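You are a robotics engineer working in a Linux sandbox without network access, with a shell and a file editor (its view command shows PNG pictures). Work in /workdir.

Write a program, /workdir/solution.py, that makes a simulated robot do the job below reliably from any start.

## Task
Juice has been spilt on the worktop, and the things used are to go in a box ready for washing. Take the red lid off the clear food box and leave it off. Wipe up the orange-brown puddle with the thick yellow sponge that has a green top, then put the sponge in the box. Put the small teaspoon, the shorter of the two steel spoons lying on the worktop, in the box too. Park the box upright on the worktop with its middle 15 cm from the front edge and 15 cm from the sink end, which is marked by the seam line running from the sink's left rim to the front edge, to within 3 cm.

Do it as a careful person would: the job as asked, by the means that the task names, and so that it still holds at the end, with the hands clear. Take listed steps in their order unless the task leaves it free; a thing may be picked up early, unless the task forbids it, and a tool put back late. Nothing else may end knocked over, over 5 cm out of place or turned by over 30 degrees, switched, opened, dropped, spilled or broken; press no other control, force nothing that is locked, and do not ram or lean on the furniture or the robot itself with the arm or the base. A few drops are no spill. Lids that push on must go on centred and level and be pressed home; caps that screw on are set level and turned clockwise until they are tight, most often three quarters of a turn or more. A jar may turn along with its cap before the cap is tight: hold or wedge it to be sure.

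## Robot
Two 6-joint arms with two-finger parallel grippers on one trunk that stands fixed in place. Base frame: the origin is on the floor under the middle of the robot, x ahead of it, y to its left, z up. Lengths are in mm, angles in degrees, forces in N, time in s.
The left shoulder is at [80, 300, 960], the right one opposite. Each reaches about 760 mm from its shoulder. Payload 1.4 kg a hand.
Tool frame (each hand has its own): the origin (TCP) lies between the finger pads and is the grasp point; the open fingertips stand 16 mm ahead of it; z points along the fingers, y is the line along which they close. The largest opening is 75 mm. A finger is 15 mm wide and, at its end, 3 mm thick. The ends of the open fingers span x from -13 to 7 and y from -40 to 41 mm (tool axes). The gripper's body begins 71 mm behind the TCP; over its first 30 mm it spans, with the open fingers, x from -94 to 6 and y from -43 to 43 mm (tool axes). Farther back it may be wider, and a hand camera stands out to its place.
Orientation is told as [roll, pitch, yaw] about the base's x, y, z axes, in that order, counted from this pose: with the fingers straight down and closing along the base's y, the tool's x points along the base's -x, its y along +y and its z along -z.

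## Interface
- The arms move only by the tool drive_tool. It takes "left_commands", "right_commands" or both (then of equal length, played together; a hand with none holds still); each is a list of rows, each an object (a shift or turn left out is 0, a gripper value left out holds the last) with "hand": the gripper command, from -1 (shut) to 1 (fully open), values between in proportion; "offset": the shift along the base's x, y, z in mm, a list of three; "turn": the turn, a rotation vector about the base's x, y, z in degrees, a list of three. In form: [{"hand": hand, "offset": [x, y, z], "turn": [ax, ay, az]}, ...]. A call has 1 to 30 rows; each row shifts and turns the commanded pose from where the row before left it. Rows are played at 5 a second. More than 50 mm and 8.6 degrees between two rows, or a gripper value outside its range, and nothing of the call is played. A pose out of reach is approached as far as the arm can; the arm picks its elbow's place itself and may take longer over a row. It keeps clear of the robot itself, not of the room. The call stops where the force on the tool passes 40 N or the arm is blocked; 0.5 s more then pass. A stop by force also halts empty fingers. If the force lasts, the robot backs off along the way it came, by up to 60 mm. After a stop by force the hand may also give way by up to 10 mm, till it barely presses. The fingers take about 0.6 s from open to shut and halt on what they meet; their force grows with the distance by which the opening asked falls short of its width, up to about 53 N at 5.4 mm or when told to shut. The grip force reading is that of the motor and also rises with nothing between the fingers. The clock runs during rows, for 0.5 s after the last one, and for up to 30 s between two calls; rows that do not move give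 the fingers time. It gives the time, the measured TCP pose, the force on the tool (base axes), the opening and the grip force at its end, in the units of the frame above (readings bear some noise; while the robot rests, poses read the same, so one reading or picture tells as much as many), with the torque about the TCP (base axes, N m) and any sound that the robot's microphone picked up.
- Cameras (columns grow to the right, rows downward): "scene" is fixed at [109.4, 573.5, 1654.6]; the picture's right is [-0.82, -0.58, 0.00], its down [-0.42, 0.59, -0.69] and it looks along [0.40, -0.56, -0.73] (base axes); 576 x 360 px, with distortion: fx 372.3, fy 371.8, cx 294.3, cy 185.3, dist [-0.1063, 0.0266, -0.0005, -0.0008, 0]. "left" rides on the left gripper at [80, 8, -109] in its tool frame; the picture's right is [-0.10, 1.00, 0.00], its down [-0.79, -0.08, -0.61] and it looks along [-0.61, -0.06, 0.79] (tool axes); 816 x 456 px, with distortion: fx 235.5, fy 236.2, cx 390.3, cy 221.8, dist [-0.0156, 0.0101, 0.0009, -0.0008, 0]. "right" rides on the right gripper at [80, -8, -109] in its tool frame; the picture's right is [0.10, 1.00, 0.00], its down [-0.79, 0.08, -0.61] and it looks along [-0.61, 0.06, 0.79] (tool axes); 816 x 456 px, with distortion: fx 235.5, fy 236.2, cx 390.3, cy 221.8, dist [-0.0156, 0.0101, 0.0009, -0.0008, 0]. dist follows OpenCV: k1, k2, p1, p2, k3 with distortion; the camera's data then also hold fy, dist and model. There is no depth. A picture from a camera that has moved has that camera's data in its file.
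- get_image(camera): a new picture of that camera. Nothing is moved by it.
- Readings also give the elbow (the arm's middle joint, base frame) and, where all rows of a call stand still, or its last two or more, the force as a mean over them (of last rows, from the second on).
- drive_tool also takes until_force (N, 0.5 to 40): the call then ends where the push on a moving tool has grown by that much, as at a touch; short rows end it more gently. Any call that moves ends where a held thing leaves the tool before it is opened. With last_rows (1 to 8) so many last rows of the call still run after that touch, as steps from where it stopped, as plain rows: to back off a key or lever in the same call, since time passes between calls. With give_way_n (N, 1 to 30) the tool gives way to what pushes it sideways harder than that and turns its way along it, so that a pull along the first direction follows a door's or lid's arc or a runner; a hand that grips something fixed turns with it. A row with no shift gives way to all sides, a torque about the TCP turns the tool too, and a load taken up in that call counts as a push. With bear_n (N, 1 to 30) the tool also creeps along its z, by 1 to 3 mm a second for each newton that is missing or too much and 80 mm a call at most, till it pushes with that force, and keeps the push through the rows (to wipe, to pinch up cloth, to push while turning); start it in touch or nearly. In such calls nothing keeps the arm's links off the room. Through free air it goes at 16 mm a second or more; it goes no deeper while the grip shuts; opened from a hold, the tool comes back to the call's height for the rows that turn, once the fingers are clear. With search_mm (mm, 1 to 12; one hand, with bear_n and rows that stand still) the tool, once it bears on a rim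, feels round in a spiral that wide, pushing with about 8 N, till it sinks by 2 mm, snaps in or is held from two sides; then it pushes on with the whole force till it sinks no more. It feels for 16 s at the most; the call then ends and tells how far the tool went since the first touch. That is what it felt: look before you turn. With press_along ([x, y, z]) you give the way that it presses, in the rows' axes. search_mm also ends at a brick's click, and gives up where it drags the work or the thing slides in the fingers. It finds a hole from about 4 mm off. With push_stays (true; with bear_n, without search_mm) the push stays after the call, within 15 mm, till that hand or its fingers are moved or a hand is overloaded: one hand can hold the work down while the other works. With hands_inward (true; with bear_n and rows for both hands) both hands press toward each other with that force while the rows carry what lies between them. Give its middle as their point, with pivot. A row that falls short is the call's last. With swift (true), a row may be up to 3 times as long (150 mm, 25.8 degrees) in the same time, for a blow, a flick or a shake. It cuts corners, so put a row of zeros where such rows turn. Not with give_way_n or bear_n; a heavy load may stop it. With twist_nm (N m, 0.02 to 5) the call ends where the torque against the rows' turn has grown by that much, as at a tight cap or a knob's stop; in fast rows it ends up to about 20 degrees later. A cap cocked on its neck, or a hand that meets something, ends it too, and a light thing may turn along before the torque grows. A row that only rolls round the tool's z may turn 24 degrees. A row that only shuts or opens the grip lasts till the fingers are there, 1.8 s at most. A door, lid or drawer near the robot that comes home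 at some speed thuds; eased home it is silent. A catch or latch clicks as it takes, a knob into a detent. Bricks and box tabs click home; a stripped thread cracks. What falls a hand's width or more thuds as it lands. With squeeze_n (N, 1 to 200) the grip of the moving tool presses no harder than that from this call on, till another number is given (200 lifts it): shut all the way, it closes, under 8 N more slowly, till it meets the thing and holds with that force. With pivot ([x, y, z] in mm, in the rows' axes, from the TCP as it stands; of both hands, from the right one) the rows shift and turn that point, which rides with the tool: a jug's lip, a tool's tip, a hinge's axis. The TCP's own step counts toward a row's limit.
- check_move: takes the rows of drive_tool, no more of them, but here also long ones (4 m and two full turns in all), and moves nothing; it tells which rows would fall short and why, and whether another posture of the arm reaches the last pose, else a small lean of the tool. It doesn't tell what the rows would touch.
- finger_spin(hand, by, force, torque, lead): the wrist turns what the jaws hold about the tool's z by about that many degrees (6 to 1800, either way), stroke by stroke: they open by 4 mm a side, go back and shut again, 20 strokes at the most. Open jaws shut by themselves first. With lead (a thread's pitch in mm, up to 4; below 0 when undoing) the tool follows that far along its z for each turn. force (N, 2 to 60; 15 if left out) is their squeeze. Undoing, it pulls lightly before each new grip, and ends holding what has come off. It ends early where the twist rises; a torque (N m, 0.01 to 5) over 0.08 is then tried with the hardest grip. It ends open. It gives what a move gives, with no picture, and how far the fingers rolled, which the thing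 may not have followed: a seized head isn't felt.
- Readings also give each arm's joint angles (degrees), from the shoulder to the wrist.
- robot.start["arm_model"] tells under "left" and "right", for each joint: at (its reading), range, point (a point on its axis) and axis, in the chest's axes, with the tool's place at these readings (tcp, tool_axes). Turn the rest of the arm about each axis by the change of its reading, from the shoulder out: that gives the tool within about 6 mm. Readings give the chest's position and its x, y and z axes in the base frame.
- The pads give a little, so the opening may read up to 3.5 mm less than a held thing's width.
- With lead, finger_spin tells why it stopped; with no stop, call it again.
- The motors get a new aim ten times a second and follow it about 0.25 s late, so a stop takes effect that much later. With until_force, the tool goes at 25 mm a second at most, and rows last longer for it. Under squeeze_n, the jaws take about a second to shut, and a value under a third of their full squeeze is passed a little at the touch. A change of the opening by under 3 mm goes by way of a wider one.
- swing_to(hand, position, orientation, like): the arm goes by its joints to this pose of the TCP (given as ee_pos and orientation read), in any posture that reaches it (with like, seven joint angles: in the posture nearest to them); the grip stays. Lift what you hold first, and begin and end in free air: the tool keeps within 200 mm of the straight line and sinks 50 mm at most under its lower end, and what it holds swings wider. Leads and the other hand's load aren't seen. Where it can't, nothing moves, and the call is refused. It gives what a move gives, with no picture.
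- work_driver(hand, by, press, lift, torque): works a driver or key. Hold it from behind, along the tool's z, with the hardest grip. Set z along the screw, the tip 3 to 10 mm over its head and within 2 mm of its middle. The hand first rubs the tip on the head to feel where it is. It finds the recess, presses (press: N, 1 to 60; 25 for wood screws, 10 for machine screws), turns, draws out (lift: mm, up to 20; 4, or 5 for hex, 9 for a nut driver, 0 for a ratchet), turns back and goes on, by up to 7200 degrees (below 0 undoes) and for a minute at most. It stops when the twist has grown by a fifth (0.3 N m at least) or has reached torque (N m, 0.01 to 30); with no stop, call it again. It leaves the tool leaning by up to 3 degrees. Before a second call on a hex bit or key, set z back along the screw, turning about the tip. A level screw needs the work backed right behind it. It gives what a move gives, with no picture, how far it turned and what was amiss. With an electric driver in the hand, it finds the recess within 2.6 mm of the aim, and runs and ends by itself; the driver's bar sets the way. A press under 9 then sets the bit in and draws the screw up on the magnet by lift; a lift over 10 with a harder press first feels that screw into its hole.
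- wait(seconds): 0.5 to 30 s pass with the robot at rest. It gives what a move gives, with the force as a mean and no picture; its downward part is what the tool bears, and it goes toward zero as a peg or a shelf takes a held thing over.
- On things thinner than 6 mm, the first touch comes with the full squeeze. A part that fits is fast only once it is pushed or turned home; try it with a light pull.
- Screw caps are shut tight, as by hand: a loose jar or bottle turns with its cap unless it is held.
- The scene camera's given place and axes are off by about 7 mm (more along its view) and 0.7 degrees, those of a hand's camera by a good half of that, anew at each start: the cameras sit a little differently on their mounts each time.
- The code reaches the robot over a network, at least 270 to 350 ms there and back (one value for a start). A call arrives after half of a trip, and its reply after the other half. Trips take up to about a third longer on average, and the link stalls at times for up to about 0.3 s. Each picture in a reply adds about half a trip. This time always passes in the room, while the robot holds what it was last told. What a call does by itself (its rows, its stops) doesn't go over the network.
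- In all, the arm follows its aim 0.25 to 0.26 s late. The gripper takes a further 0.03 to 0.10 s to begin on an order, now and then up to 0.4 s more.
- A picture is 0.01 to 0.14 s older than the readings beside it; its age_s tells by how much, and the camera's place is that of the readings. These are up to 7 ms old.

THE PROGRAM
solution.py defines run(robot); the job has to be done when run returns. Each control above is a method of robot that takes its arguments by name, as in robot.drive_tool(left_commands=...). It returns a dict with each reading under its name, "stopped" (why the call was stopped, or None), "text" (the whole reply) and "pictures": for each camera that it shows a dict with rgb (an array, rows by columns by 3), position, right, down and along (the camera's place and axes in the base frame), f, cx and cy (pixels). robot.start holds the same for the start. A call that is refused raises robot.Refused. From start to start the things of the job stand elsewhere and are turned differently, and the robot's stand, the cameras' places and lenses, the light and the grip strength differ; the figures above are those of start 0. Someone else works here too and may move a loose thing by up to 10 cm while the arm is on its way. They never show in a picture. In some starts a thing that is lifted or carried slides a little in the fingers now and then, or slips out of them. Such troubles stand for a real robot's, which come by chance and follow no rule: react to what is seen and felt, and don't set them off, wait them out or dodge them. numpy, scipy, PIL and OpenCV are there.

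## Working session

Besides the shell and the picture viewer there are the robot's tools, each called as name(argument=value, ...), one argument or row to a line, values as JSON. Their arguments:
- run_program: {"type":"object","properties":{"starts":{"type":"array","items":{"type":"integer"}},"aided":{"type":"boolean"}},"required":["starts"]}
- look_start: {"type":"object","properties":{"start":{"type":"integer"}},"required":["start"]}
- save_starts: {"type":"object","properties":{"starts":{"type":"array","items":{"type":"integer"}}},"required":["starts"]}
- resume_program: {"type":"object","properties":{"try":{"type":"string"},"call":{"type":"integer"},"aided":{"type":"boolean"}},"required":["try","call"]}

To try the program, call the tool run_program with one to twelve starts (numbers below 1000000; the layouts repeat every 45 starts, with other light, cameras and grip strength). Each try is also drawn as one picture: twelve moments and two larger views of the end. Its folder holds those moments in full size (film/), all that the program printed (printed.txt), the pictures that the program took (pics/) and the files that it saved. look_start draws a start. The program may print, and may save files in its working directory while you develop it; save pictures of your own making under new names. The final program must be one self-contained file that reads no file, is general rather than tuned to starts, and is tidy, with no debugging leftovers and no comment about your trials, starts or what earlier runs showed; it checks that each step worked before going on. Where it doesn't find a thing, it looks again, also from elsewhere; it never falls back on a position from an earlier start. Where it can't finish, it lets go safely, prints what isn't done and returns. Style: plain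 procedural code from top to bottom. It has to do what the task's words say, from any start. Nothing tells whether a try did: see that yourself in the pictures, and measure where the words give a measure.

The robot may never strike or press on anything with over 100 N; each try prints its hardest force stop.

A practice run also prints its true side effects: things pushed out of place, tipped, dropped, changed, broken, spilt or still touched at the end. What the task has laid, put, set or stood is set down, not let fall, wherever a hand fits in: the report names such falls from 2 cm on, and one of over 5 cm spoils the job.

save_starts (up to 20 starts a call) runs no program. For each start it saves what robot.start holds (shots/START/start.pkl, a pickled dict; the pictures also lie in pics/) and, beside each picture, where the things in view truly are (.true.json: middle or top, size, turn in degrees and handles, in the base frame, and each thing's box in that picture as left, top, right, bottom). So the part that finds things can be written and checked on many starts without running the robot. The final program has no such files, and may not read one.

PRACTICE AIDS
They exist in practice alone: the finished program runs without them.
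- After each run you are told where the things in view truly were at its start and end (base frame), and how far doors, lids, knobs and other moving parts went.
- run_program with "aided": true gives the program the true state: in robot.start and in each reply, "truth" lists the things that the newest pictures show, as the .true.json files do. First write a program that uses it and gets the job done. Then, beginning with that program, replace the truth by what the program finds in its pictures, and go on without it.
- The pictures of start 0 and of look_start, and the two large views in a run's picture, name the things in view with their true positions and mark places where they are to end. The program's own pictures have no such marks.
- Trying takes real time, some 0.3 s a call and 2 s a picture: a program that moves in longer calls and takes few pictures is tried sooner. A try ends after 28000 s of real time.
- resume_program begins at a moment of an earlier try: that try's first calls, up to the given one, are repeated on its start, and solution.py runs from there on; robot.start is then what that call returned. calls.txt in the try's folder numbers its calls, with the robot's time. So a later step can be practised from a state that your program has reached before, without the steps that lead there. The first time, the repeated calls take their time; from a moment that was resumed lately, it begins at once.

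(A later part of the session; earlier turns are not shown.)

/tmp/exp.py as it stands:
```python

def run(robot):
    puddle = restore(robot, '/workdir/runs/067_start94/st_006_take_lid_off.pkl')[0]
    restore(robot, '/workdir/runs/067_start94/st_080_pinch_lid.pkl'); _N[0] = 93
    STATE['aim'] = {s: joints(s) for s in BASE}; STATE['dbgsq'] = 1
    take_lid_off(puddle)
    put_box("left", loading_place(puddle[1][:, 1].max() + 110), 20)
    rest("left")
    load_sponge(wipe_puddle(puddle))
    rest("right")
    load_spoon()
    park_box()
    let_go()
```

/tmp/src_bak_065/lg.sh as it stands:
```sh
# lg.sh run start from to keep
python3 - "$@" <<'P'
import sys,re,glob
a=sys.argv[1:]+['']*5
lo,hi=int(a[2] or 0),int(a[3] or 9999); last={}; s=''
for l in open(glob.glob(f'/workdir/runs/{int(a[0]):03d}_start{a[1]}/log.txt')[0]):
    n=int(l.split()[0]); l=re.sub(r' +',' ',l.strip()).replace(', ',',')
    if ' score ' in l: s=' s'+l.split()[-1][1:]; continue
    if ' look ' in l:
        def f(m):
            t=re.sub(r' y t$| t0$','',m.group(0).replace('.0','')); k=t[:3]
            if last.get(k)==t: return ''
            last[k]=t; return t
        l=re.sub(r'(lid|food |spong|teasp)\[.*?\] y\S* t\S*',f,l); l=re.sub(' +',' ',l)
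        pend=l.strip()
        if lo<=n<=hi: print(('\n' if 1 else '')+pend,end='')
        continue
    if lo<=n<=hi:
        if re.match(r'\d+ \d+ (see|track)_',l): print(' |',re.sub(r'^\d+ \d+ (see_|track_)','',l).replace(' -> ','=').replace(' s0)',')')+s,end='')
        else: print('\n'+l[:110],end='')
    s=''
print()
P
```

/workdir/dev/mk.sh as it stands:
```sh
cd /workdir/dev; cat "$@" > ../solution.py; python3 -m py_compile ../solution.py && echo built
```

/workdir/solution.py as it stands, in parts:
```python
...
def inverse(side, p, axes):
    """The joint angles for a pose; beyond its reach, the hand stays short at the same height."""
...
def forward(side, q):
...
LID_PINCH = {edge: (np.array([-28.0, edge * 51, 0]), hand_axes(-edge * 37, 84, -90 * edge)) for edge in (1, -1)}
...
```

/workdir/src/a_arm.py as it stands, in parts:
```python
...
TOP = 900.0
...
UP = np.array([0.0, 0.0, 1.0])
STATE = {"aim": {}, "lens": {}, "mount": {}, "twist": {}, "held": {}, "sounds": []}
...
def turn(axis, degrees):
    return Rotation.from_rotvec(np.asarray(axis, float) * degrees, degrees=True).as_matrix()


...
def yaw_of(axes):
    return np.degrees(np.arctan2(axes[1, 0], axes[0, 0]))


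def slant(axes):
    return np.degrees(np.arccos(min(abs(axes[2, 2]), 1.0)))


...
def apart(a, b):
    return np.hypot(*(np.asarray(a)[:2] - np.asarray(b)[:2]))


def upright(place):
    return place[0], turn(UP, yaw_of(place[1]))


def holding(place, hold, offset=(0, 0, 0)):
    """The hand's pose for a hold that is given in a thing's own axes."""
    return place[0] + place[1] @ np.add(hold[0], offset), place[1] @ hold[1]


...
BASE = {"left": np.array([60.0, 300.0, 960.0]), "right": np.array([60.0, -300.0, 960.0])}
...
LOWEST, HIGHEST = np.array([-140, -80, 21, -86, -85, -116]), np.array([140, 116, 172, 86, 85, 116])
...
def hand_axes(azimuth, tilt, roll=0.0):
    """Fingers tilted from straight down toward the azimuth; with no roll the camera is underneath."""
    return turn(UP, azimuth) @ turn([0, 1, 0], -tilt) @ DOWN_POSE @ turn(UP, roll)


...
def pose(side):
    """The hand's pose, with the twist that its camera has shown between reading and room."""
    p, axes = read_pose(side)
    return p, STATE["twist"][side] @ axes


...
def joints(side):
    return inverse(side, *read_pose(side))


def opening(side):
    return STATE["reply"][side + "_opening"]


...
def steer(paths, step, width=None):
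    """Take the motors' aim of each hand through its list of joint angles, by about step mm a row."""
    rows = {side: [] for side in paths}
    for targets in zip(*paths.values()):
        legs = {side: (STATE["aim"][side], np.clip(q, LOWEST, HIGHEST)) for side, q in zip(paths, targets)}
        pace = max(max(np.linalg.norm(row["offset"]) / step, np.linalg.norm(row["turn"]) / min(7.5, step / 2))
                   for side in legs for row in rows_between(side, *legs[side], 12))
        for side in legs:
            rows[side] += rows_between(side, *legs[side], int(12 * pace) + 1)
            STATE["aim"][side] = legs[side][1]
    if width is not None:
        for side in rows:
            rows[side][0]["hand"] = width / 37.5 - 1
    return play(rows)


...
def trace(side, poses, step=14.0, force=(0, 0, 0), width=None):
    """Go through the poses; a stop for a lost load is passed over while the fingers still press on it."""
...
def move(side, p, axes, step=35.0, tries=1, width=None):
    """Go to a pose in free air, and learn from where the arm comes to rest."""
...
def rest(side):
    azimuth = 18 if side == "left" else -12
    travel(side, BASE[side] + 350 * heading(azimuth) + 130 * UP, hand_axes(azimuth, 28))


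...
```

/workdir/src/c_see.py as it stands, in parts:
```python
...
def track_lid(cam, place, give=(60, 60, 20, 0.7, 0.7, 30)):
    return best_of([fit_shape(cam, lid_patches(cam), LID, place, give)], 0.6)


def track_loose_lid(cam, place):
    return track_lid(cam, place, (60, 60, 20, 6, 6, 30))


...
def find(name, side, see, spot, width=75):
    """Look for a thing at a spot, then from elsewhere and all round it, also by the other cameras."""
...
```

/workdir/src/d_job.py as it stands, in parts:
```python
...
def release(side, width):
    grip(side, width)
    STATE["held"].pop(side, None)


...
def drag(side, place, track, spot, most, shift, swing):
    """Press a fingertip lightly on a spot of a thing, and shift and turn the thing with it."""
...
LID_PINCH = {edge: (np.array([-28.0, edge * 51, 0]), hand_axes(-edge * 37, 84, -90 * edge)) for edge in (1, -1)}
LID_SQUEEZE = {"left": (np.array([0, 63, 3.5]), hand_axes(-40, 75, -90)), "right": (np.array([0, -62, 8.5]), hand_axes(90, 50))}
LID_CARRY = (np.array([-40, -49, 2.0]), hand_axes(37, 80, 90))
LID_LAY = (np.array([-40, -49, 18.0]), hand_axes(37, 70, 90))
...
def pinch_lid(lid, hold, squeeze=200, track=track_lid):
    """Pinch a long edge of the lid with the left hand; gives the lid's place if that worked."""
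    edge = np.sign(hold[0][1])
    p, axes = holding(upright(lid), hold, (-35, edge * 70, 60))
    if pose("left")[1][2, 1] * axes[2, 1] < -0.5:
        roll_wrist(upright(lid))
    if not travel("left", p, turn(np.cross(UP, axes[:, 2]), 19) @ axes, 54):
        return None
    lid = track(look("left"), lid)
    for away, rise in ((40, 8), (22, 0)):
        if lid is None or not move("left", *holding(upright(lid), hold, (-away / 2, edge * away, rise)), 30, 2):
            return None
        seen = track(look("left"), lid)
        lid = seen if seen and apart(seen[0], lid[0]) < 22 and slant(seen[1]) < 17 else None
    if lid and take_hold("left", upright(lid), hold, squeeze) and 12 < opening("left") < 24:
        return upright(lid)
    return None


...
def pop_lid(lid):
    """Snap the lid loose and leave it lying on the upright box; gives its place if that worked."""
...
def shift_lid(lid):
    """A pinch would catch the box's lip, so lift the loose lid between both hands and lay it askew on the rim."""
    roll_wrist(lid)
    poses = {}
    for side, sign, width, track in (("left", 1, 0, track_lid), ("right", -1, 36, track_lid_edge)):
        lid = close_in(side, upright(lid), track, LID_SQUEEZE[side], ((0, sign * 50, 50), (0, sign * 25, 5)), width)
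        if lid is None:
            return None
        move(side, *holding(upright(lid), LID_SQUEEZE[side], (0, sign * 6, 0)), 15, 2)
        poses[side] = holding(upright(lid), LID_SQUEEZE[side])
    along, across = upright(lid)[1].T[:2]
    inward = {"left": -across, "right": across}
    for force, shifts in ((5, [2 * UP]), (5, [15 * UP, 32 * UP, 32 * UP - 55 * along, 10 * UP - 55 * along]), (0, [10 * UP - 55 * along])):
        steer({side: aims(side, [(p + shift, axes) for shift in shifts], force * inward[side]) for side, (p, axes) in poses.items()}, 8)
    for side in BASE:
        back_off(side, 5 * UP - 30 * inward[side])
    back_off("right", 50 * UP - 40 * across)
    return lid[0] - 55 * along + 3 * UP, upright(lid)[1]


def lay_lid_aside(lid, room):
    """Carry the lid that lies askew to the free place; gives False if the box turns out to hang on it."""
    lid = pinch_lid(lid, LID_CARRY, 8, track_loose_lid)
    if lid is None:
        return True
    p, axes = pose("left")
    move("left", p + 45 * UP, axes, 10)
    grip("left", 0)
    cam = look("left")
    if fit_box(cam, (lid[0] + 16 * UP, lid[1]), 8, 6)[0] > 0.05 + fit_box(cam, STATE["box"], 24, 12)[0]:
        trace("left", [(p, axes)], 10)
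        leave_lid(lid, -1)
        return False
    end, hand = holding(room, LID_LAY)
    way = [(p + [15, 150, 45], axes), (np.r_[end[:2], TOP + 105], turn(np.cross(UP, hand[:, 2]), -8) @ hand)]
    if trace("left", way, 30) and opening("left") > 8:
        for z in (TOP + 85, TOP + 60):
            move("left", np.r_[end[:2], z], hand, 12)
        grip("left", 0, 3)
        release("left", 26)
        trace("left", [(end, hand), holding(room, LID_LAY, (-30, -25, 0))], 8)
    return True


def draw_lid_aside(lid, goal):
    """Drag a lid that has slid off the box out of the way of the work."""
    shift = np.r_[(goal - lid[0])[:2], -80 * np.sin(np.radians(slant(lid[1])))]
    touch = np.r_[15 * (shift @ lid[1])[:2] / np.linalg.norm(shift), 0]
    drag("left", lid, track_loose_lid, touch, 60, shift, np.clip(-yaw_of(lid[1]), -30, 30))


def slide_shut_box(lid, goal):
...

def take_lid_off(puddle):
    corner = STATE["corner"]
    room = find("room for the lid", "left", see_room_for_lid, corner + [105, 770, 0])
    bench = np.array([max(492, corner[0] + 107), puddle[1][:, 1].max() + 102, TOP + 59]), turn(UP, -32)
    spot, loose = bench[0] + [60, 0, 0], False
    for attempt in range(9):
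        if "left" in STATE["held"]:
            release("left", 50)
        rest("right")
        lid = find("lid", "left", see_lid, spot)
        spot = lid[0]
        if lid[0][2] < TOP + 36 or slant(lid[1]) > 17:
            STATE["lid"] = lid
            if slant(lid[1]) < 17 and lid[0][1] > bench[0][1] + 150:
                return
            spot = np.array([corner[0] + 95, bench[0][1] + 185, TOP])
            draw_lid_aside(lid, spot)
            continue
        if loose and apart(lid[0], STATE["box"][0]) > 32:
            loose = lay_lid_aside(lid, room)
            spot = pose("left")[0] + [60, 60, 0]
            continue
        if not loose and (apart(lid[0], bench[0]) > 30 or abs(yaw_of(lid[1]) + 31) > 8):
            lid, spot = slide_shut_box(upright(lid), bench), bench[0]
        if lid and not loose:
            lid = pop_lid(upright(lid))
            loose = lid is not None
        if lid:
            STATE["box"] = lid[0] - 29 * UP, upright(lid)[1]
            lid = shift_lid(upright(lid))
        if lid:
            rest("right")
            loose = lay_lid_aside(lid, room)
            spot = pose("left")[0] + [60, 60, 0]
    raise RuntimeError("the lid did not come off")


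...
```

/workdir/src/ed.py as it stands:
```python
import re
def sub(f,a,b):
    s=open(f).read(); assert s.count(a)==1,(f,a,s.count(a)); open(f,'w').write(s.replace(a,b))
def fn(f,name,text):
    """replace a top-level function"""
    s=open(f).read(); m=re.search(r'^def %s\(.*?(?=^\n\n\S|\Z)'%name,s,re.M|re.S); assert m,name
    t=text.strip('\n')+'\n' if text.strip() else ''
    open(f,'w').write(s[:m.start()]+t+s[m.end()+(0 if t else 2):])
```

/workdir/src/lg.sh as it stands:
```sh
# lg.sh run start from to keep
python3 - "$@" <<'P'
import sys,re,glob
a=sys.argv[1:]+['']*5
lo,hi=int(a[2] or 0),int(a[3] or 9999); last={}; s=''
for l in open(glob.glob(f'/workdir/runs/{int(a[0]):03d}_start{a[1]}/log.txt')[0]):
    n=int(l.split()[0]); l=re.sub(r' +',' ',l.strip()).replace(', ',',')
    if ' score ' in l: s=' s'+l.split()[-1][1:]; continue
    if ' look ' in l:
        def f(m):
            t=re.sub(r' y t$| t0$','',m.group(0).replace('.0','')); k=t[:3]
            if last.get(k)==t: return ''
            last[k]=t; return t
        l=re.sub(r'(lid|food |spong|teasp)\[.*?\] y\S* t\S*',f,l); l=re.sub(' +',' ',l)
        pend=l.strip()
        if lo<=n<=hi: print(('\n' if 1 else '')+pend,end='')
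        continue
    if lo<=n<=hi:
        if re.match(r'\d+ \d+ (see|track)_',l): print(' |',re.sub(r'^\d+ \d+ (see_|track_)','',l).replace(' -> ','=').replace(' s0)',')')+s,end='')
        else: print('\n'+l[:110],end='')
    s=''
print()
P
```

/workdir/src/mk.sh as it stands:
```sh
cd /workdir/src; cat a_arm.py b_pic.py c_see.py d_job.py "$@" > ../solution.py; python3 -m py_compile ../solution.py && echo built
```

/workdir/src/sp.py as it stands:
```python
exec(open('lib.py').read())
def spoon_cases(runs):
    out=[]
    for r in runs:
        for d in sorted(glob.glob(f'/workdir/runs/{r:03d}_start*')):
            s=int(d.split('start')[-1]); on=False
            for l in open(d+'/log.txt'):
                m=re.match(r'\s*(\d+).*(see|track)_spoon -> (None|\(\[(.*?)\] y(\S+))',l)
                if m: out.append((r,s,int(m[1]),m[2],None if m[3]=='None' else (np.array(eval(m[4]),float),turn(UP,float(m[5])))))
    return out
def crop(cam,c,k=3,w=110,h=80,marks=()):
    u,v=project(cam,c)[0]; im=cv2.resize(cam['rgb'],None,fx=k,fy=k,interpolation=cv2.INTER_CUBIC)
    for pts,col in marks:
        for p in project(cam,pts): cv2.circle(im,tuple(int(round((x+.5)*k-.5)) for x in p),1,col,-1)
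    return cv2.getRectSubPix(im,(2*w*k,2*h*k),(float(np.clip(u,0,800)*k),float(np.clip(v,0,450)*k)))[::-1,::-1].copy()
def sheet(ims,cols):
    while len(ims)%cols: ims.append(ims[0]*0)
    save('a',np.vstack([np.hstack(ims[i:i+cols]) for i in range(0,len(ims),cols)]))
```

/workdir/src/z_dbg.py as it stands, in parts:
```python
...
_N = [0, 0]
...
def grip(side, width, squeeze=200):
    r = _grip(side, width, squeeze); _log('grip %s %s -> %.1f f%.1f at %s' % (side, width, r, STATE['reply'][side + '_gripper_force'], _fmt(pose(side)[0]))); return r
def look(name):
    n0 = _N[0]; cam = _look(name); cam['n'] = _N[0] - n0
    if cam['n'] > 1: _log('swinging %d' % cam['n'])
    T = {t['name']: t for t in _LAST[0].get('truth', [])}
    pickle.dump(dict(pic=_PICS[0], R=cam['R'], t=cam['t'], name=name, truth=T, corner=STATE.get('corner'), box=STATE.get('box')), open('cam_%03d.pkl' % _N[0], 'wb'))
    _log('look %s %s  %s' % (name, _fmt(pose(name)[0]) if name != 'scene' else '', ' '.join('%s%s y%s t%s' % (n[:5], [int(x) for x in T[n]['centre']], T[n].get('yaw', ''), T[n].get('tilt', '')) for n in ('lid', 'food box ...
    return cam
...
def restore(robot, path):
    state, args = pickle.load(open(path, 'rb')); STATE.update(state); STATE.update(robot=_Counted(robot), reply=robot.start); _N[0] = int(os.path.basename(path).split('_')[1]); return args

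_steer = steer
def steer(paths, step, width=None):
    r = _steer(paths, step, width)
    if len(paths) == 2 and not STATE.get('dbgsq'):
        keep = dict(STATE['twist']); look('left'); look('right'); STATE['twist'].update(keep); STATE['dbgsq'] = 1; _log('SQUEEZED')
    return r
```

View /workdir/v/a.png

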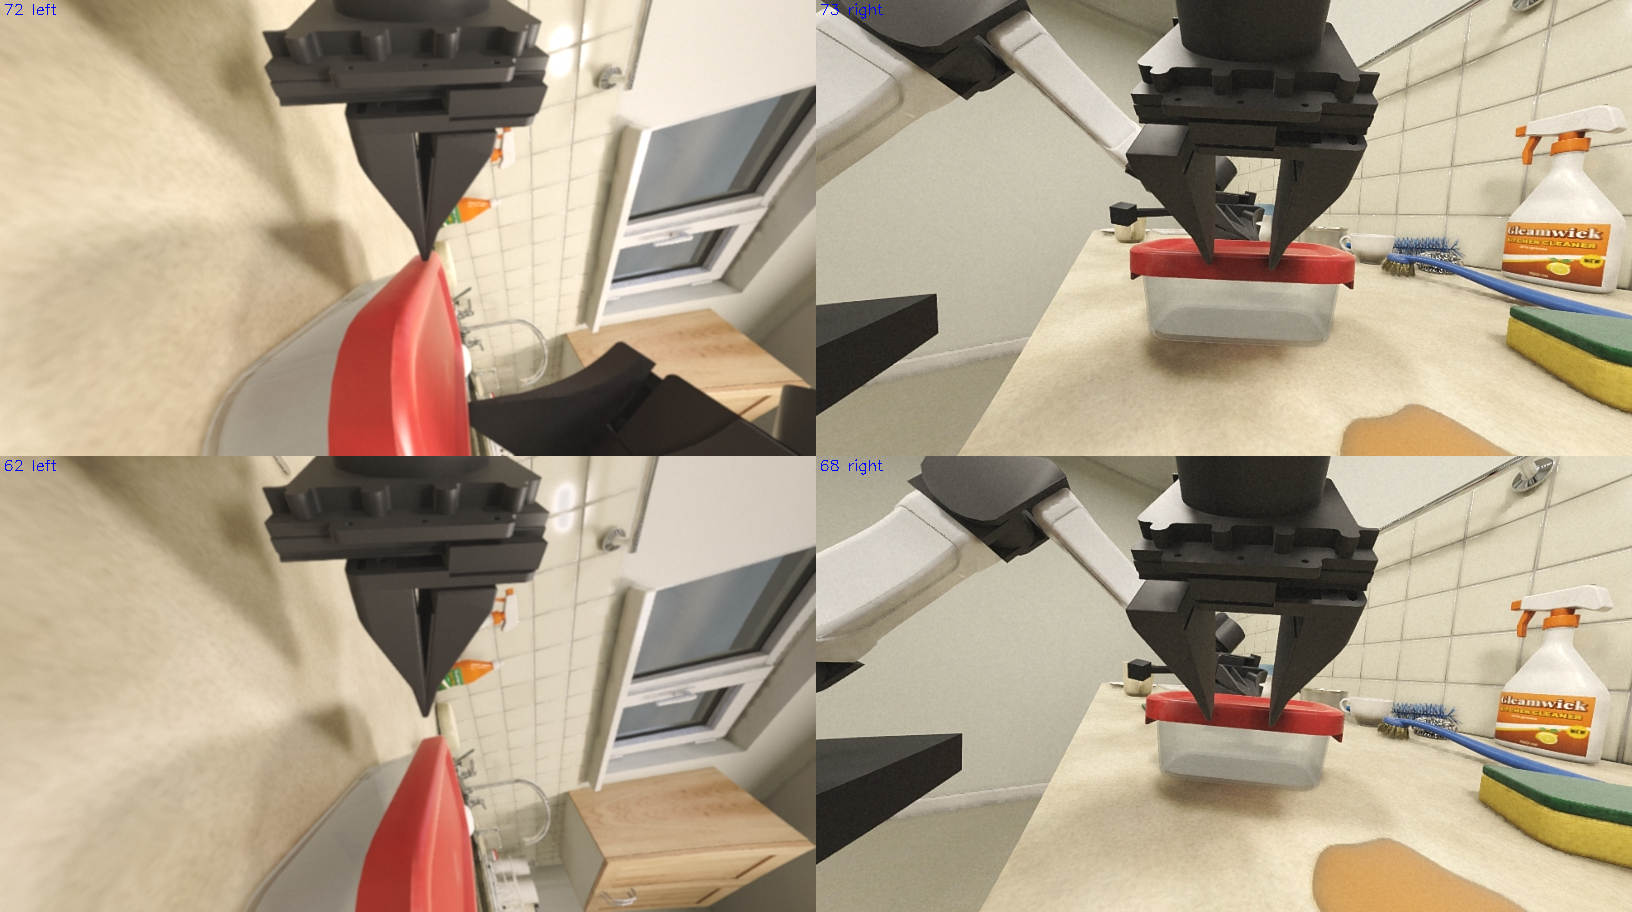

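```bash
cd /workdir/src; cp -r /workdir/src /tmp/src_bak_071 2>/dev/null; cat > /tmp/e1.py <<'EOF'
import sys; sys.path.insert(0,'/workdir/src')
from ed import *
sub('d_job.py','(np.array([0, 63, 3.5]), hand_axes(-40, 75, -90)), "right": (np.array([0, -62, 8.5])','(np.array([0, 63, 0.0]), hand_axes(-40, 75, -90)), "right": (np.array([0, -62, 6.0])')
sub('d_job.py','(("left", 1, 0, track_lid), ("right", -1, 36, track_lid_edge))','(("left", 1, 6, track_lid), ("right", -1, 36, track_lid_edge))')
sub('d_job.py','lid = seen if seen and apart(seen[0], lid[0]) < 22 and slant(seen[1]) < 17 else None','lid = seen if seen and apart(seen[0], lid[0]) < 22 else None')
fn('d_job.py','lay_lid_aside','''def lay_lid_aside(lid, room):
    """Carry the loose lid to the free place; one that leans on the box is taken by its raised half."""
    shift = np.array([65.0 * (lid[1][2, 0] > 0.2), 0, 0])
    rise = lid[1][2] @ (LID_CARRY[0] + shift) * (slant(lid[1]) > 17) * UP
    if pinch_lid(lid, (LID_CARRY[0] + shift + rise, LID_CARRY[1]), 8, track_askew_lid) is None:
        return
    p, axes = pose("left")
    move("left", p + 45 * UP, axes, 10)
    grip("left", 0)
    end, hand = holding(room, LID_LAY, shift)
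    way = [(p + [15, 150, 45], axes), (np.r_[end[:2], TOP + 105], turn(np.cross(UP, hand[:, 2]), -8) @ hand)]
    if trace("left", way, 30) and opening("left") > 8:
        for z in (TOP + 85, TOP + 60):
            move("left", np.r_[end[:2], z], hand, 12)
        grip("left", 0, 3)
        release("left", 26)
        trace("left", [(end, hand), (end - [30, 25, 0], hand)], 8)
''')
fn('d_job.py','draw_lid_aside','''def draw_lid_aside(lid, goal):
    """Drag a lid that has fallen on the worktop out of the way of the work."""
    shift = (goal - lid[0]) * [1, 1, 0]
    drag("left", lid, track_lid, 15 * shift @ lid[1] / np.linalg.norm(shift), 60, shift, np.clip(-yaw_of(lid[1]), -30, 30))
''')
fn('d_job.py','take_lid_off','''def take_lid_off(puddle):
    corner = STATE["corner"]
    room = find("room for the lid", "left", see_room_for_lid, corner + [105, 770, 0])
    bench = np.array([max(492, corner[0] + 107), puddle[1][:, 1].max() + 102, TOP + 59]), turn(UP, -32)
    spot, loose = bench[0] + [60, 0, 0], False
    for attempt in range(9):
        if "left" in STATE["held"]:
            release("left", 50)
        rest("right")
        lid = find("lid", "left", see_lid, spot)
        spot = lid[0]
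        if slant(lid[1]) > 45:
            raise RuntimeError("the box lies on its side")
        if lid[0][2] < TOP + 36 and slant(lid[1]) < 17:
            STATE["lid"] = lid
            if lid[0][1] > bench[0][1] + 150:
                return
            spot = np.array([corner[0] + 95, bench[0][1] + 185, TOP])
            draw_lid_aside(lid, spot)
            continue
        if not loose:
            if apart(lid[0], bench[0]) > 30 or abs(yaw_of(lid[1]) + 31) > 8:
                lid, spot = slide_shut_box(upright(lid), bench), bench[0]
            lid = lid and pop_lid(upright(lid))
            if lid is None:
                continue
            loose, STATE["box"] = True, (lid[0] - 29 * UP, lid[1])
        if not askew(lid):
            lid = shift_lid(upright(lid))
            rest("right")
        if lid:
            lay_lid_aside(lid, room)
            spot = pose("left")[0] + [60, 60, 0]
    raise RuntimeError("the lid did not come off")
''')
sub('c_see.py','''def track_loose_lid(cam, place):
    return track_lid(cam, place, (60, 60, 20, 6, 6, 30))
''','''def askew(lid):
    return apart(lid[0], STATE["box"][0]) > 32


def track_askew_lid(cam, place):
    lid = track_lid(cam, place, (60, 60, 20, 6, 6, 30))
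    return lid if lid and askew(lid) else None
''')
EOF
python3 /tmp/e1.py; grep -n "track_loose_lid" *.py | head; sh mk.sh z_dbg.py /tmp/exp.py
```

```text
built
```

resume_program(
  try="067_start94",
  call=93,
  aided=true,
)

```text
start 94: the program crashed; ended at 351 s after 108 calls; force stops 2, the hardest at 40 N; side effects: sponge was laid on the spill, not wiped over it; picture: runs/072_start94/film.png
truly, at the start (base frame, mm): food box middle [570.0, 100.0, 930.0], turned 0.0 degrees; sponge middle [632.0, -53.0, 916.0]; teaspoon middle [545.0, 252.0, 907.0], turned 81.0 degrees; worktop top [710.0, 570.0, 900.0], turned -90.0 degrees; scouring pad middle [480.0, 450.0, 905.0]; top kitchen drawer middle [572.0, 135.0, 777.0], slid to 0.0 (shut 0.0, open 475.0); lid middle [570.0, 100.0, 959.0], turned 0.0 degrees; second kitchen drawer middle [572.0, 135.0, 634.0], slid to 0.0 (shut 0.0, open 475.0)
truly, at the end (base frame, mm): food box middle [498.0, 95.0, 930.0], turned -34.0 degrees; sponge middle [632.0, -53.0, 916.0]; teaspoon middle [545.0, 252.0, 907.0], turned 81.0 degrees; lid middle [453.0, 196.0, 944.0], turned -65.0 degrees; scouring pad middle [480.0, 450.0, 905.0]; top kitchen drawer middle [572.0, 135.0, 777.0], slid to 0.0 (shut 0.0, open 475.0); plain spoon middle [706.0, 492.0, 905.0], turned -2.0 degrees; teacup middle [900.0, 250.0, 931.0], turned 110.0 degrees; second kitchen drawer middle [572.0, 135.0, 634.0], slid to 0.0 (shut 0.0, open 475.0); dish brush middle [825.0, 50.0, 920.0], turned 82.0 degrees; side plate middle [710.0, 650.0, 910.0], turned -60.0 degrees; milk pan middle [935.0, 470.0, 949.0], turned 85.0 degrees; steel scourer middle [948.0, 130.0, 917.0], turned -90.0 degrees; milk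 jug middle [885.0, 635.0, 950.0], turned 60.0 degrees
truly, parts that move: top kitchen drawer slides from 0 (shut) to 475 (open) mm: 0 at the start, 0 to 0 on the way, 0 at the end; second kitchen drawer slides from 0 (shut) to 475 (open) mm: 0 at the start, 0 to 0 on the way, 0 at the end
Traceback (most recent call last):
  File "solution.py", line 1438, in run
    take_lid_off(puddle)
    ~~~~~~~~~~~~^^^^^^^^
  File "solution.py", line 1382, in g
    try: r = f(*a, **k)
             ~^^^^^^^^^
  File "solution.py", line 1055, in take_lid_off
    raise RuntimeError("the lid did not come off")
RuntimeError: the lid did not come off
```

```bash
cd /workdir/src; sh lg.sh 072 94 | head -40; grep -E "^(10[4-9]|11[0-9]) " ../runs/072_start94/joints.txt | cut -c1-200
```

```text
93 156 > take_lid_off([[496,-47,900],arr(2593,3)])
96 163 look left [399,521,1043] lid[453,196,944] y-65 t25 food [498,95,930] y-34 spong[632,-53,916] teasp[545,252,907] y81 | room_for_lid=([452,598,913] y0) s8.86
99 168 look left [481,131,1056] | lid=None s.00
101 171 look left [438,224,1113] | lid=None s.00
102 171 look scene | lid=([443,182,942] y-66 s25) s.00
104 177 look left [351,168,1098] | lid=([457,196,946] y-67 s26) s.00
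104 177 > slide_shut_box(([457,196,946] y-67 s0),([492,100,959] y-32 s0))
104 177 > pinch_lid(([457,196,946] y-67 s0),([-28,51,0] y-127 s84))
107 183 look left [568,308,928]
111 189 look left [445,122,1047] | lid=None s.00
113 192 look left [406,198,1105] | lid=None s.00
114 192 look scene | lid=([448,184,942] y-65 s24) s.00
116 198 look left [356,174,1098] | lid=([456,196,946] y-67 s26) s.00
116 198 > slide_shut_box(([456,196,946] y-67 s0),([492,100,959] y-32 s0))
116 198 > pinch_lid(([456,196,946] y-67 s0),([-28,51,0] y-127 s84))
119 204 look left [569,309,929]
123 210 look left [444,122,1041] | lid=None s.00
125 213 look left [409,198,1110] | lid=None s.00
126 213 look scene | lid=([450,188,943] y-65 s24) s.00
128 219 look left [358,174,1099] | lid=([456,196,945] y-66 s25) s.00
128 219 > slide_shut_box(([456,196,945] y-66 s0),([492,100,959] y-32 s0))
128 219 > pinch_lid(([456,196,945] y-66 s0),([-28,51,0] y-127 s84))
130 225 !! ['left'] stopped in row 1 (left hand): the force on the tool passed its limit at 40 N (the readings
134 230 look left [443,123,1044] | lid=None s.00
136 233 look left [409,196,1108] | lid=None s.00
137 233 look scene | lid=([450,186,943] y-65 s24) s.00
139 239 look left [355,172,1098] | lid=([455,196,945] y-66 s25) s.00
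139 239 > slide_shut_box(([455,196,945] y-66 s0),([492,100,959] y-32 s0))
139 239 > pinch_lid(([455,196,945] y-66 s0),([-28,51,0] y-127 s84))
141 245 !! ['left'] stopped in row 1 (left hand): the force on the tool passed its limit at 40 N (the readings
145 250 look left [446,124,1044] | lid=None s.00
147 254 look left [413,196,1110] | lid=None s.00
148 254 look scene | lid=([453,190,943] y-65 s24) s.00
150 259 look left [360,177,1094] | lid=([455,195,945] y-66 s25) s.00
150 259 > slide_shut_box(([455,195,945] y-66 s0),([492,100,959] y-32 s0))
150 259 > pinch_lid(([455,195,945] y-66 s0),([-28,51,0] y-127 s84))
153 265 look left [571,309,929]
157 271 look left [443,124,1046] | lid=None s.00
159 275 look left [407,198,1106] | lid=None s.00
105 left rows 12 aim [ 14.7  66.2  21.1  86.  -56.7  52.2] q [ 14.3  59.4  33.4  79.7 -55.7  51.5] read [-14.3  59.3   0.   33.5  79.6  34.4 -51.4] p [567, 308, 944] F [-11, -5, -2]
106 left rows 1 aim [ 14.7  69.   21.1  86.  -56.7  52.2] q [ 14.5  61.2  34.   78.8 -56.4  51.5] read [-14.5  61.1   0.   34.3  78.5  33.6 -51.4] p [568, 308, 928] F [-12, -5, 1]
108 right rows 1 aim [-13.    4.4  76.7  69.3   2.8  -2.5] q [-13.    3.8  77.6  69.5   2.5  -2.1] read [-13.    3.8   0.   77.5  69.5  87.5  -2.1] p [402, -373, 1089] F [-6, 3, -6]
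109 left rows 4 aim [ 15.4  44.7  43.2  70.5 -60.2  50.5] q [ 15.   46.7  41.9  72.  -59.2  50.8] read [-14.9  46.7   0.   41.8  72.1  30.8 -50.8] p [568, 306, 1020] F [-8, -5, -4]
110 left rows 9 aim [-24.1  24.2  60.2  71.6  -1.6  -1.6] q [-24.1  23.9  60.7  71.   -1.5  -0.8] read [24.2 24.   0.  60.6 71.1 88.5  0.8] p [445, 122, 1047] F [7, -2, 3]
112 left rows 4 aim [-10.6  11.5  63.9  80.1 -20.5  32.2] q [-10.9  10.9  65.   79.4 -20.   32. ] read [ 10.8  10.9   0.   65.   79.3  70.  -32. ] p [406, 198, 1105] F [4, -2, 3]
115 left rows 9 aim [-25.2   5.3  72.   82.2  11.4 -33.5] q [-24.6   5.8  70.9  82.6  11.  -32.7] read [ 24.6   5.8   0.   70.9  82.6 101.   32.7] p [356, 174, 1098] F [4, -1, 3]
117 left rows 12 aim [ 14.7  66.1  21.1  86.  -56.7  52. ] q [ 14.7  63.1  25.3  84.1 -55.8  51.7] read [-14.6  62.9   0.   25.8  83.9  34.2 -51.7] p [571, 311, 948] F [-9, -4, -2]
118 left rows 1 aim [ 14.3  69.   21.1  86.  -56.7  52. ] q [ 14.5  64.2  27.8  82.8 -56.2  52.1] read [-14.5  64.    0.   28.1  82.6  33.8 -52.1] p [569, 309, 929] F [4, 2, 2]
```

```bash
cd /workdir/src; cat > /tmp/t.py <<'EOF'
import sys; sys.path.insert(0,'/workdir')
from solution import *
for q in ([14.7,66.2,21.1,86,-56.7,52.2],[14.3,59.4,33.4,79.7,-55.7,51.5],[14.7,69,21.1,86,-56.7,52.2]):
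    print(forward('left',np.array(q))[0])
lid=np.array([457,196,946.]),turn(UP,-67)
p,axes=holding(lid,LID_PINCH[1],(-35,70,60)); axes=turn(np.cross(UP, axes[:, 2]), 19) @ axes
print(p, inverse('left',p,axes))
EOF
python3 /tmp/t.py
```

```text
[573.4 310.5 941.9]
[567.2 307.4 944.3]
[572.  310.2 918.5]
[ 543.8  301.3 1006. ] [ 13.7  67.1  21.6 136.3 -53.4  51.3]
```

```bash
cd /workdir/src; cat > /tmp/t.py <<'EOF'
import glob,re,numpy as np,collections
LO,HI=np.array([-140, -80, 21, -86, -85, -116]), np.array([140, 116, 172, 86, 85, 116])
cnt=collections.Counter()
for f in sorted(glob.glob('/workdir/runs/06[4-7]_*/joints.txt')):
    log=open(f.replace('joints','log')).read().split('\n')
    for l in open(f):
        m=re.match(r'(\d+) (\w+) rows (\d+) aim \[(.*?)\]',l)
        q=np.array(m.group(4).split(),float)
        k=np.flatnonzero((q<=LO+0.05)|(q>=HI-0.05))
        if len(k):
            n=int(m.group(1)); ctx=[x for x in log if x.strip() and int(x.split()[0])<n and '>' in x and '->' not in x][-1:]
            name=ctx[0].split('>')[1].split('(')[0] if ctx else ''
            cnt[name,m.group(2),tuple(k)]+=1
for k,v in sorted(cnt.items()): print(k,v)
EOF
python3 /tmp/t.py
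```

```text
(' drag', 'right', (np.int64(5),)) 47
(' pinch_lid', 'left', (np.int64(2),)) 6
```

```bash
cd /workdir/src; cat > /tmp/e1.py <<'EOF'
import sys; sys.path.insert(0,'/workdir/src')
from ed import *
sub('a_arm.py','''    rows = {side: [] for side in paths}
    for targets in zip(*paths.values()):''','''    if any(sinks(side, q) for side in paths for q in paths[side]):
        return False
    rows = {side: [] for side in paths}
    for targets in zip(*paths.values()):''')
sub('a_arm.py','''def steer(paths, step, width=None):''','''def sinks(side, q):
    """Whether the joints' limits would leave the hand well below the pose that is meant."""
    return forward(side, q)[0][2] - forward(side, np.clip(q, LOWEST, HIGHEST))[0][2] > 25


def steer(paths, step, width=None):''')
sub('d_job.py','''    spot, loose = bench[0] + [60, 0, 0], False
''','''    spot, loose, STATE["box"] = bench[0] + [60, 0, 0], False, (bench[0] - 29 * UP, bench[1])
''')
sub('d_job.py','''        if not loose:
            if apart''','''        if not loose and slant(lid[1]) < 17:
            if apart''')
EOF
python3 /tmp/e1.py; sh mk.sh z_dbg.py /tmp/exp.py
```

```text
built
```

resume_program(
  try="067_start94",
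  call=93,
  aided=true,
)

```text
start 94: the program crashed; ended at 406 s after 121 calls; force stops 0; side effects: cream mug tipped; spilled 69 ml or g; cream mug was pushed out of place; sponge was laid on the spill, not wiped over it; something was spilt; picture: runs/073_start94/film.png
truly, at the start (base frame, mm): food box middle [570.0, 100.0, 930.0], turned 0.0 degrees; sponge middle [632.0, -53.0, 916.0]; teaspoon middle [545.0, 252.0, 907.0], turned 81.0 degrees; worktop top [710.0, 570.0, 900.0], turned -90.0 degrees; scouring pad middle [480.0, 450.0, 905.0]; top kitchen drawer middle [572.0, 135.0, 777.0], slid to 0.0 (shut 0.0, open 475.0); lid middle [570.0, 100.0, 959.0], turned 0.0 degrees; second kitchen drawer middle [572.0, 135.0, 634.0], slid to 0.0 (shut 0.0, open 475.0)
truly, at the end (base frame, mm): food box middle [619.0, 620.0, 947.0], turned 39.0 degrees; sponge middle [632.0, -53.0, 916.0]; teaspoon middle [547.0, 253.0, 907.0], turned 81.0 degrees; worktop top [710.0, 570.0, 900.0], turned -90.0 degrees; lid middle [421.0, 579.0, 949.0], turned -10.0 degrees; scouring pad middle [448.0, 421.0, 905.0]; mug middle [408.0, 670.0, 938.0], turned -35.0 degrees; plain spoon middle [710.0, 508.0, 905.0], turned -18.0 degrees
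truly, parts that move: top kitchen drawer slides from 0 (shut) to 475 (open) mm: 0 at the start, 0 to 0 on the way, 0 at the end; second kitchen drawer slides from 0 (shut) to 475 (open) mm: 0 at the start, 0 to 0 on the way, 0 at the end; right pan cupboard door turns from 0 (shut) to 108 (open) degrees: 0 at the start, 0 to 0 on the way, 0 at the end
Traceback (most recent call last):
  File "solution.py", line 1445, in run
    take_lid_off(puddle)
    ~~~~~~~~~~~~^^^^^^^^
  File "solution.py", line 1389, in g
    try: r = f(*a, **k)
             ~^^^^^^^^^
  File "solution.py", line 1062, in take_lid_off
    raise RuntimeError("the lid did not come off")
RuntimeError: the lid did not come off
```

```bash
cd /workdir/src; sh lg.sh 073 94 | head -50
```

```text
93 156 > take_lid_off([[496,-47,900],arr(2593,3)])
96 163 look left [399,521,1043] lid[453,196,944] y-65 t25 food [498,95,930] y-34 spong[632,-53,916] teasp[545,252,907] y81 | room_for_lid=([452,598,913] y0) s8.86
99 168 look left [481,131,1056] | lid=None s.00
101 171 look left [438,225,1114] | lid=None s.00
102 171 look scene | lid=([446,187,942] y-65 s24) s.00
104 177 look left [353,173,1096] | lid=([456,196,945] y-67 s25) s.00
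104 177 > lay_lid_aside(([456,196,945] y-67 s25),([452,598,913] y0 s0))
104 177 > pinch_lid(([456,196,945] y-67 s25),([25,-49,19] y127 s80),8,track_askew_lid)
106 183 look left [340,157,1024] | lid=([454,196,942] y-65 s25) s.00
109 186 look left [374,153,970] | lid=([456,195,942] y-65 s25) s.95
112 189 look left [398,152,964] | lid=([455,196,943] y-64 s25) s.90
114 197 grip left 0 -> 22.7 f11.9 at [425,152,967]
114 197 pinch_lid -> ([455,196,943] y-64 s0)
116 201 grip left 0 -> 20.8 f59.1 at [425,154,1009]
120 209 grip left 0 -> 24.0 f6.6 at [482,552,969]
121 211 grip left 26 -> 26.5 f1.2 at [483,552,968]
126 221 look left [411,527,1060] lid[479,611,943] y-8 t24 food [607,606,944] y20 t11 teasp[547,253,907] y81 t18 | lid=([483,610,949] y-6 s21) s.00
126 221 > lay_lid_aside(([483,610,949] y-6 s21),([452,598,913] y0 s0))
126 221 > pinch_lid(([483,610,949] y-6 s21),([25,-49,10] y127 s80),8,track_askew_lid)
128 227 look left [459,495,1018] | lid=([486,612,947] y-7 s22) s.00
131 230 look left [480,523,964] | lid=([482,615,946] y-5 s22) s.00
134 233 look left [490,544,955] | lid=([483,614,945] y-6 s24) s.99
137 240 grip left 0 -> 18.6 f6.9 at [505,563,969]
137 240 pinch_lid -> ([483,614,945] y-6 s0)
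139 245 grip left 0 -> 15.9 f59.2 at [505,563,1011]
143 254 grip left 0 -> 19.4 f6.9 at [475,549,954]
144 255 grip left 26 -> 25.7 f0.0 at [474,548,950]
149 265 look left [446,544,1050] lid[421,579,949] y-10 t90 food [619,620,947] y39 t14 | lid=None s.68
151 269 look left [344,566,1116] | lid=None s.62
152 269 look scene | lid=([427,582,946] y-7 s27) s.94
154 276 look left [364,468,1106] | lid=([425,565,974] y-8) s.81
154 276 > slide_shut_box(([425,565,974] y-8 s0),([492,100,959] y-32 s0))
154 276 > pinch_lid(([425,565,974] y-8 s0),([-28,51,0] y-127 s84))
157 283 look left [443,119,1048] | lid=None
159 285 look left [412,193,1108] | lid=None
160 285 look scene | lid=([413,580,943] y-20 s25) s.78
162 294 look left [334,427,1116] | lid=([426,585,954] y-16 s19) s.80
162 294 > lay_lid_aside(([426,585,954] y-16 s19),([452,598,913] y0 s0))
162 294 > pinch_lid(([426,585,954] y-16 s19),([-40,-49,-15] y127 s80),8,track_askew_lid)
165 302 look left [321,494,997] | lid=None s.31
169 309 look left [372,546,1028] | lid=None s.57
171 313 look left [289,533,1096] | lid=None s.63
172 313 look scene | lid=([418,574,944] y-7 s27) s.98
174 319 look left [359,462,1105] | lid=([424,562,976] y-7 s1) s.79
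174 319 > slide_shut_box(([424,562,976] y-7 s0),([492,100,959] y-32 s0))
174 319 > pinch_lid(([424,562,976] y-7 s0),([-28,51,0] y-127 s84))
177 326 look left [446,120,1050] | lid=None
179 329 look left [410,196,1107] | lid=None
180 329 look scene | lid=([415,584,943] y11 s26) s.79
```

View /workdir/runs/073_start94/film.png

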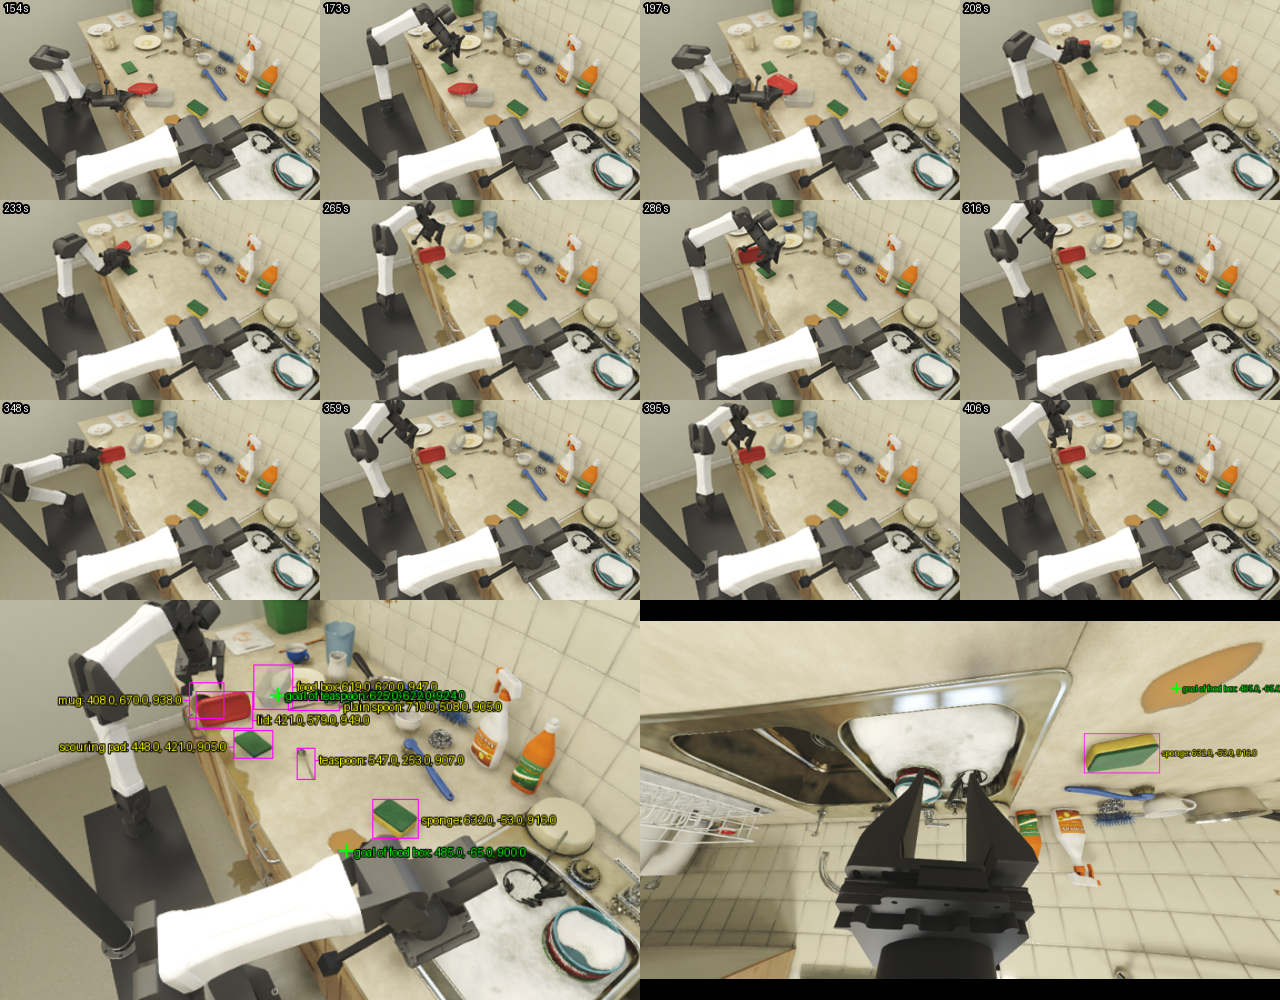

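```bash
cd /workdir/src; cat > /tmp/e1.py <<'EOF'
import sys; sys.path.insert(0,'/workdir/src')
from ed import *
sub('d_job.py','shift = np.array([65.0 * (lid[1][2, 0] > 0.2), 0, 0])','shift = np.array([25.0 * (lid[1][2, 0] > 0.2), 0, 0])')
EOF
python3 /tmp/e1.py; cat > /tmp/exp.py <<'EOF'

def run(robot):
    puddle = restore(robot, '/workdir/runs/067_start94/st_006_take_lid_off.pkl')[0]
    restore(robot, '/workdir/runs/067_start94/st_080_pinch_lid.pkl'); _N[0] = 93
    STATE['aim'] = {s: joints(s) for s in BASE}; STATE['dbgsq'] = 1
    room = np.array([452., 598, 913]), np.eye(3)
    lid = find("lid", "left", see_lid, np.array([456., 196, 945]))
    _mv = globals()['move']
    def mv(*a, **k):
        r = _mv(*a, **k)
        if 'left' in STATE['held']: look('left')
        return r
    globals()['move'] = mv
    lay_lid_aside(lid, room)
    globals()['move'] = _mv
    release('left', 50)
    find("lid", "left", see_lid, room[0])
EOF
sh mk.sh z_dbg.py /tmp/exp.py
```

```text
built
```

resume_program(
  try="067_start94",
  call=93,
  aided=true,
)

```text
start 94: the program ran to its end; ended at 210 s after 30 calls; force stops 0; side effects: sponge was laid on the spill, not wiped over it; picture: runs/074_start94/film.png
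truly, at the start (base frame, mm): food box middle [570.0, 100.0, 930.0], turned 0.0 degrees; sponge middle [632.0, -53.0, 916.0]; teaspoon middle [545.0, 252.0, 907.0], turned 81.0 degrees; worktop top [710.0, 570.0, 900.0], turned -90.0 degrees; scouring pad middle [480.0, 450.0, 905.0]; top kitchen drawer middle [572.0, 135.0, 777.0], slid to 0.0 (shut 0.0, open 475.0); lid middle [570.0, 100.0, 959.0], turned 0.0 degrees; second kitchen drawer middle [572.0, 135.0, 634.0], slid to 0.0 (shut 0.0, open 475.0)
truly, at the end (base frame, mm): food box middle [499.0, 94.0, 930.0], turned -34.0 degrees; sponge middle [632.0, -53.0, 916.0]; teaspoon middle [545.0, 252.0, 907.0], turned 81.0 degrees; worktop top [710.0, 570.0, 900.0], turned -90.0 degrees; lid middle [451.0, 596.0, 913.0], turned -21.0 degrees; scouring pad middle [480.0, 450.0, 905.0]; mug middle [460.0, 734.0, 954.0], turned -90.0 degrees; side plate middle [710.0, 650.0, 910.0], turned -60.0 degrees; plain spoon middle [706.0, 492.0, 905.0], turned -2.0 degrees
truly, parts that move: top kitchen drawer slides from 0 (shut) to 475 (open) mm: 0 at the start, 0 to 0 on the way, 0 at the end; second kitchen drawer slides from 0 (shut) to 475 (open) mm: 0 at the start, 0 to 0 on the way, 0 at the end; right pan cupboard door turns from 0 (shut) to 108 (open) degrees: 0 at the start, 0 to 0 on the way, 0 at the end
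```

```bash
cd /workdir/src; cat > /tmp/e1.py <<'EOF'
import sys; sys.path.insert(0,'/workdir/src')
from ed import *
sub('d_job.py','''        lid = find("lid", "left", see_lid, spot)
        spot = lid[0]
        if slant(lid[1]) > 45:
            raise RuntimeError("the box lies on its side")
        if lid[0][2] < TOP + 36 and slant(lid[1]) < 17:
            STATE["lid"] = lid
            if lid[0][1] > bench[0][1] + 150:
                return
            spot =''','''        lid = STATE["lid"] = find("lid", "left", see_lid, spot)
        spot, lying = lid[0], lid[0][2] < TOP + 36 and slant(lid[1]) < 17
        if spot[1] > bench[0][1] + (150 if lying else 300):
            return
        if slant(lid[1]) > 45:
            raise RuntimeError("the box lies on its side")
        if lying:
            spot =''')
sub('d_job.py','one that leans on the box is taken by its raised half','one that leans on the box is pinched higher up')
EOF
python3 /tmp/e1.py; sh mk.sh z_dbg.py; sed -n '/^def take_lid_off/,/^# ---/p' d_job.py
```

```text
built
def take_lid_off(puddle):
    corner = STATE["corner"]
    room = find("room for the lid", "left", see_room_for_lid, corner + [105, 770, 0])
    bench = np.array([max(492, corner[0] + 107), puddle[1][:, 1].max() + 102, TOP + 59]), turn(UP, -32)
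    spot, loose, STATE["box"] = bench[0] + [60, 0, 0], False, (bench[0] - 29 * UP, bench[1])
    for attempt in range(9):
        if "left" in STATE["held"]:
            release("left", 50)
        rest("right")
        lid = STATE["lid"] = find("lid", "left", see_lid, spot)
        spot, lying = lid[0], lid[0][2] < TOP + 36 and slant(lid[1]) < 17
        if spot[1] > bench[0][1] + (150 if lying else 300):
            return
        if slant(lid[1]) > 45:
            raise RuntimeError("the box lies on its side")
        if lying:
            spot = np.array([corner[0] + 95, bench[0][1] + 185, TOP])
            draw_lid_aside(lid, spot)
            continue
        if not loose and slant(lid[1]) < 17:
            if apart(lid[0], bench[0]) > 30 or abs(yaw_of(lid[1]) + 31) > 8:
                lid, spot = slide_shut_box(upright(lid), bench), bench[0]
            lid = lid and pop_lid(upright(lid))
            if lid is None:
                continue
            loose, STATE["box"] = True, (lid[0] - 29 * UP, lid[1])
        if not askew(lid):
            lid = shift_lid(upright(lid))
            rest("right")
        if lid:
            lay_lid_aside(lid, room)
            spot = pose("left")[0] + [60, 60, 0]
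    raise RuntimeError("the lid did not come off")


# ---------------------------------------------------------------- the box
```

run_program(
  starts=[91],
  aided=true,
)

```text
start 91: the program ran to its end; ended at 408 s after 245 calls; force stops 0; side effects: none; picture: runs/075_start91/film.png
truly, at the start (base frame, mm): food box middle [570.0, 50.0, 930.0], turned 0.0 degrees; sponge middle [671.0, -121.0, 916.0]; teaspoon middle [650.0, 316.0, 907.0], turned 122.0 degrees; worktop top [710.0, 520.0, 900.0], turned -90.0 degrees; scouring pad middle [480.0, 400.0, 905.0]; top kitchen drawer middle [572.0, 85.0, 777.0], slid to 0.0 (shut 0.0, open 475.0); lid middle [570.0, 50.0, 959.0], turned 0.0 degrees; second kitchen drawer middle [572.0, 85.0, 634.0], slid to 0.0 (shut 0.0, open 475.0)
truly, at the end (base frame, mm): food box middle [486.0, -117.0, 930.0], turned 10.0 degrees; sponge middle [492.0, -117.0, 920.0]; teaspoon middle [486.0, -104.0, 942.0], turned -177.0 degrees; worktop top [710.0, 520.0, 900.0], turned -90.0 degrees; scouring pad middle [480.0, 400.0, 905.0]; lid middle [448.0, 537.0, 913.0], turned 0.0 degrees; mug middle [460.0, 684.0, 954.0], turned -90.0 degrees; plain spoon middle [706.0, 442.0, 905.0], turned -2.0 degrees; side plate middle [710.0, 600.0, 910.0], turned -60.0 degrees
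truly, parts that move: top kitchen drawer slides from 0 (shut) to 475 (open) mm: 0 at the start, 0 to 0 on the way, 0 at the end; second kitchen drawer slides from 0 (shut) to 475 (open) mm: 0 at the start, 0 to 0 on the way, 0 at the end
```

```bash
cd /workdir/src; ls ../runs | tail -5; python3 sm.py 075; python3 t39.py 075; sh lg.sh 075 91 | grep -n SQUEEZED
```

```text
071_start91
072_start94
073_start94
074_start94
075_start91
91 404s dragx1 | 106:s-lid.96 181:R LEFT 185:R LEFT
75 91 off [-61, -4, 34] dyaw 4 t 11 sep [9, 118, -14] 117 moves [[-54, -4, 12], [-55, -3, 6]]
37:76 116 SQUEEZED
```

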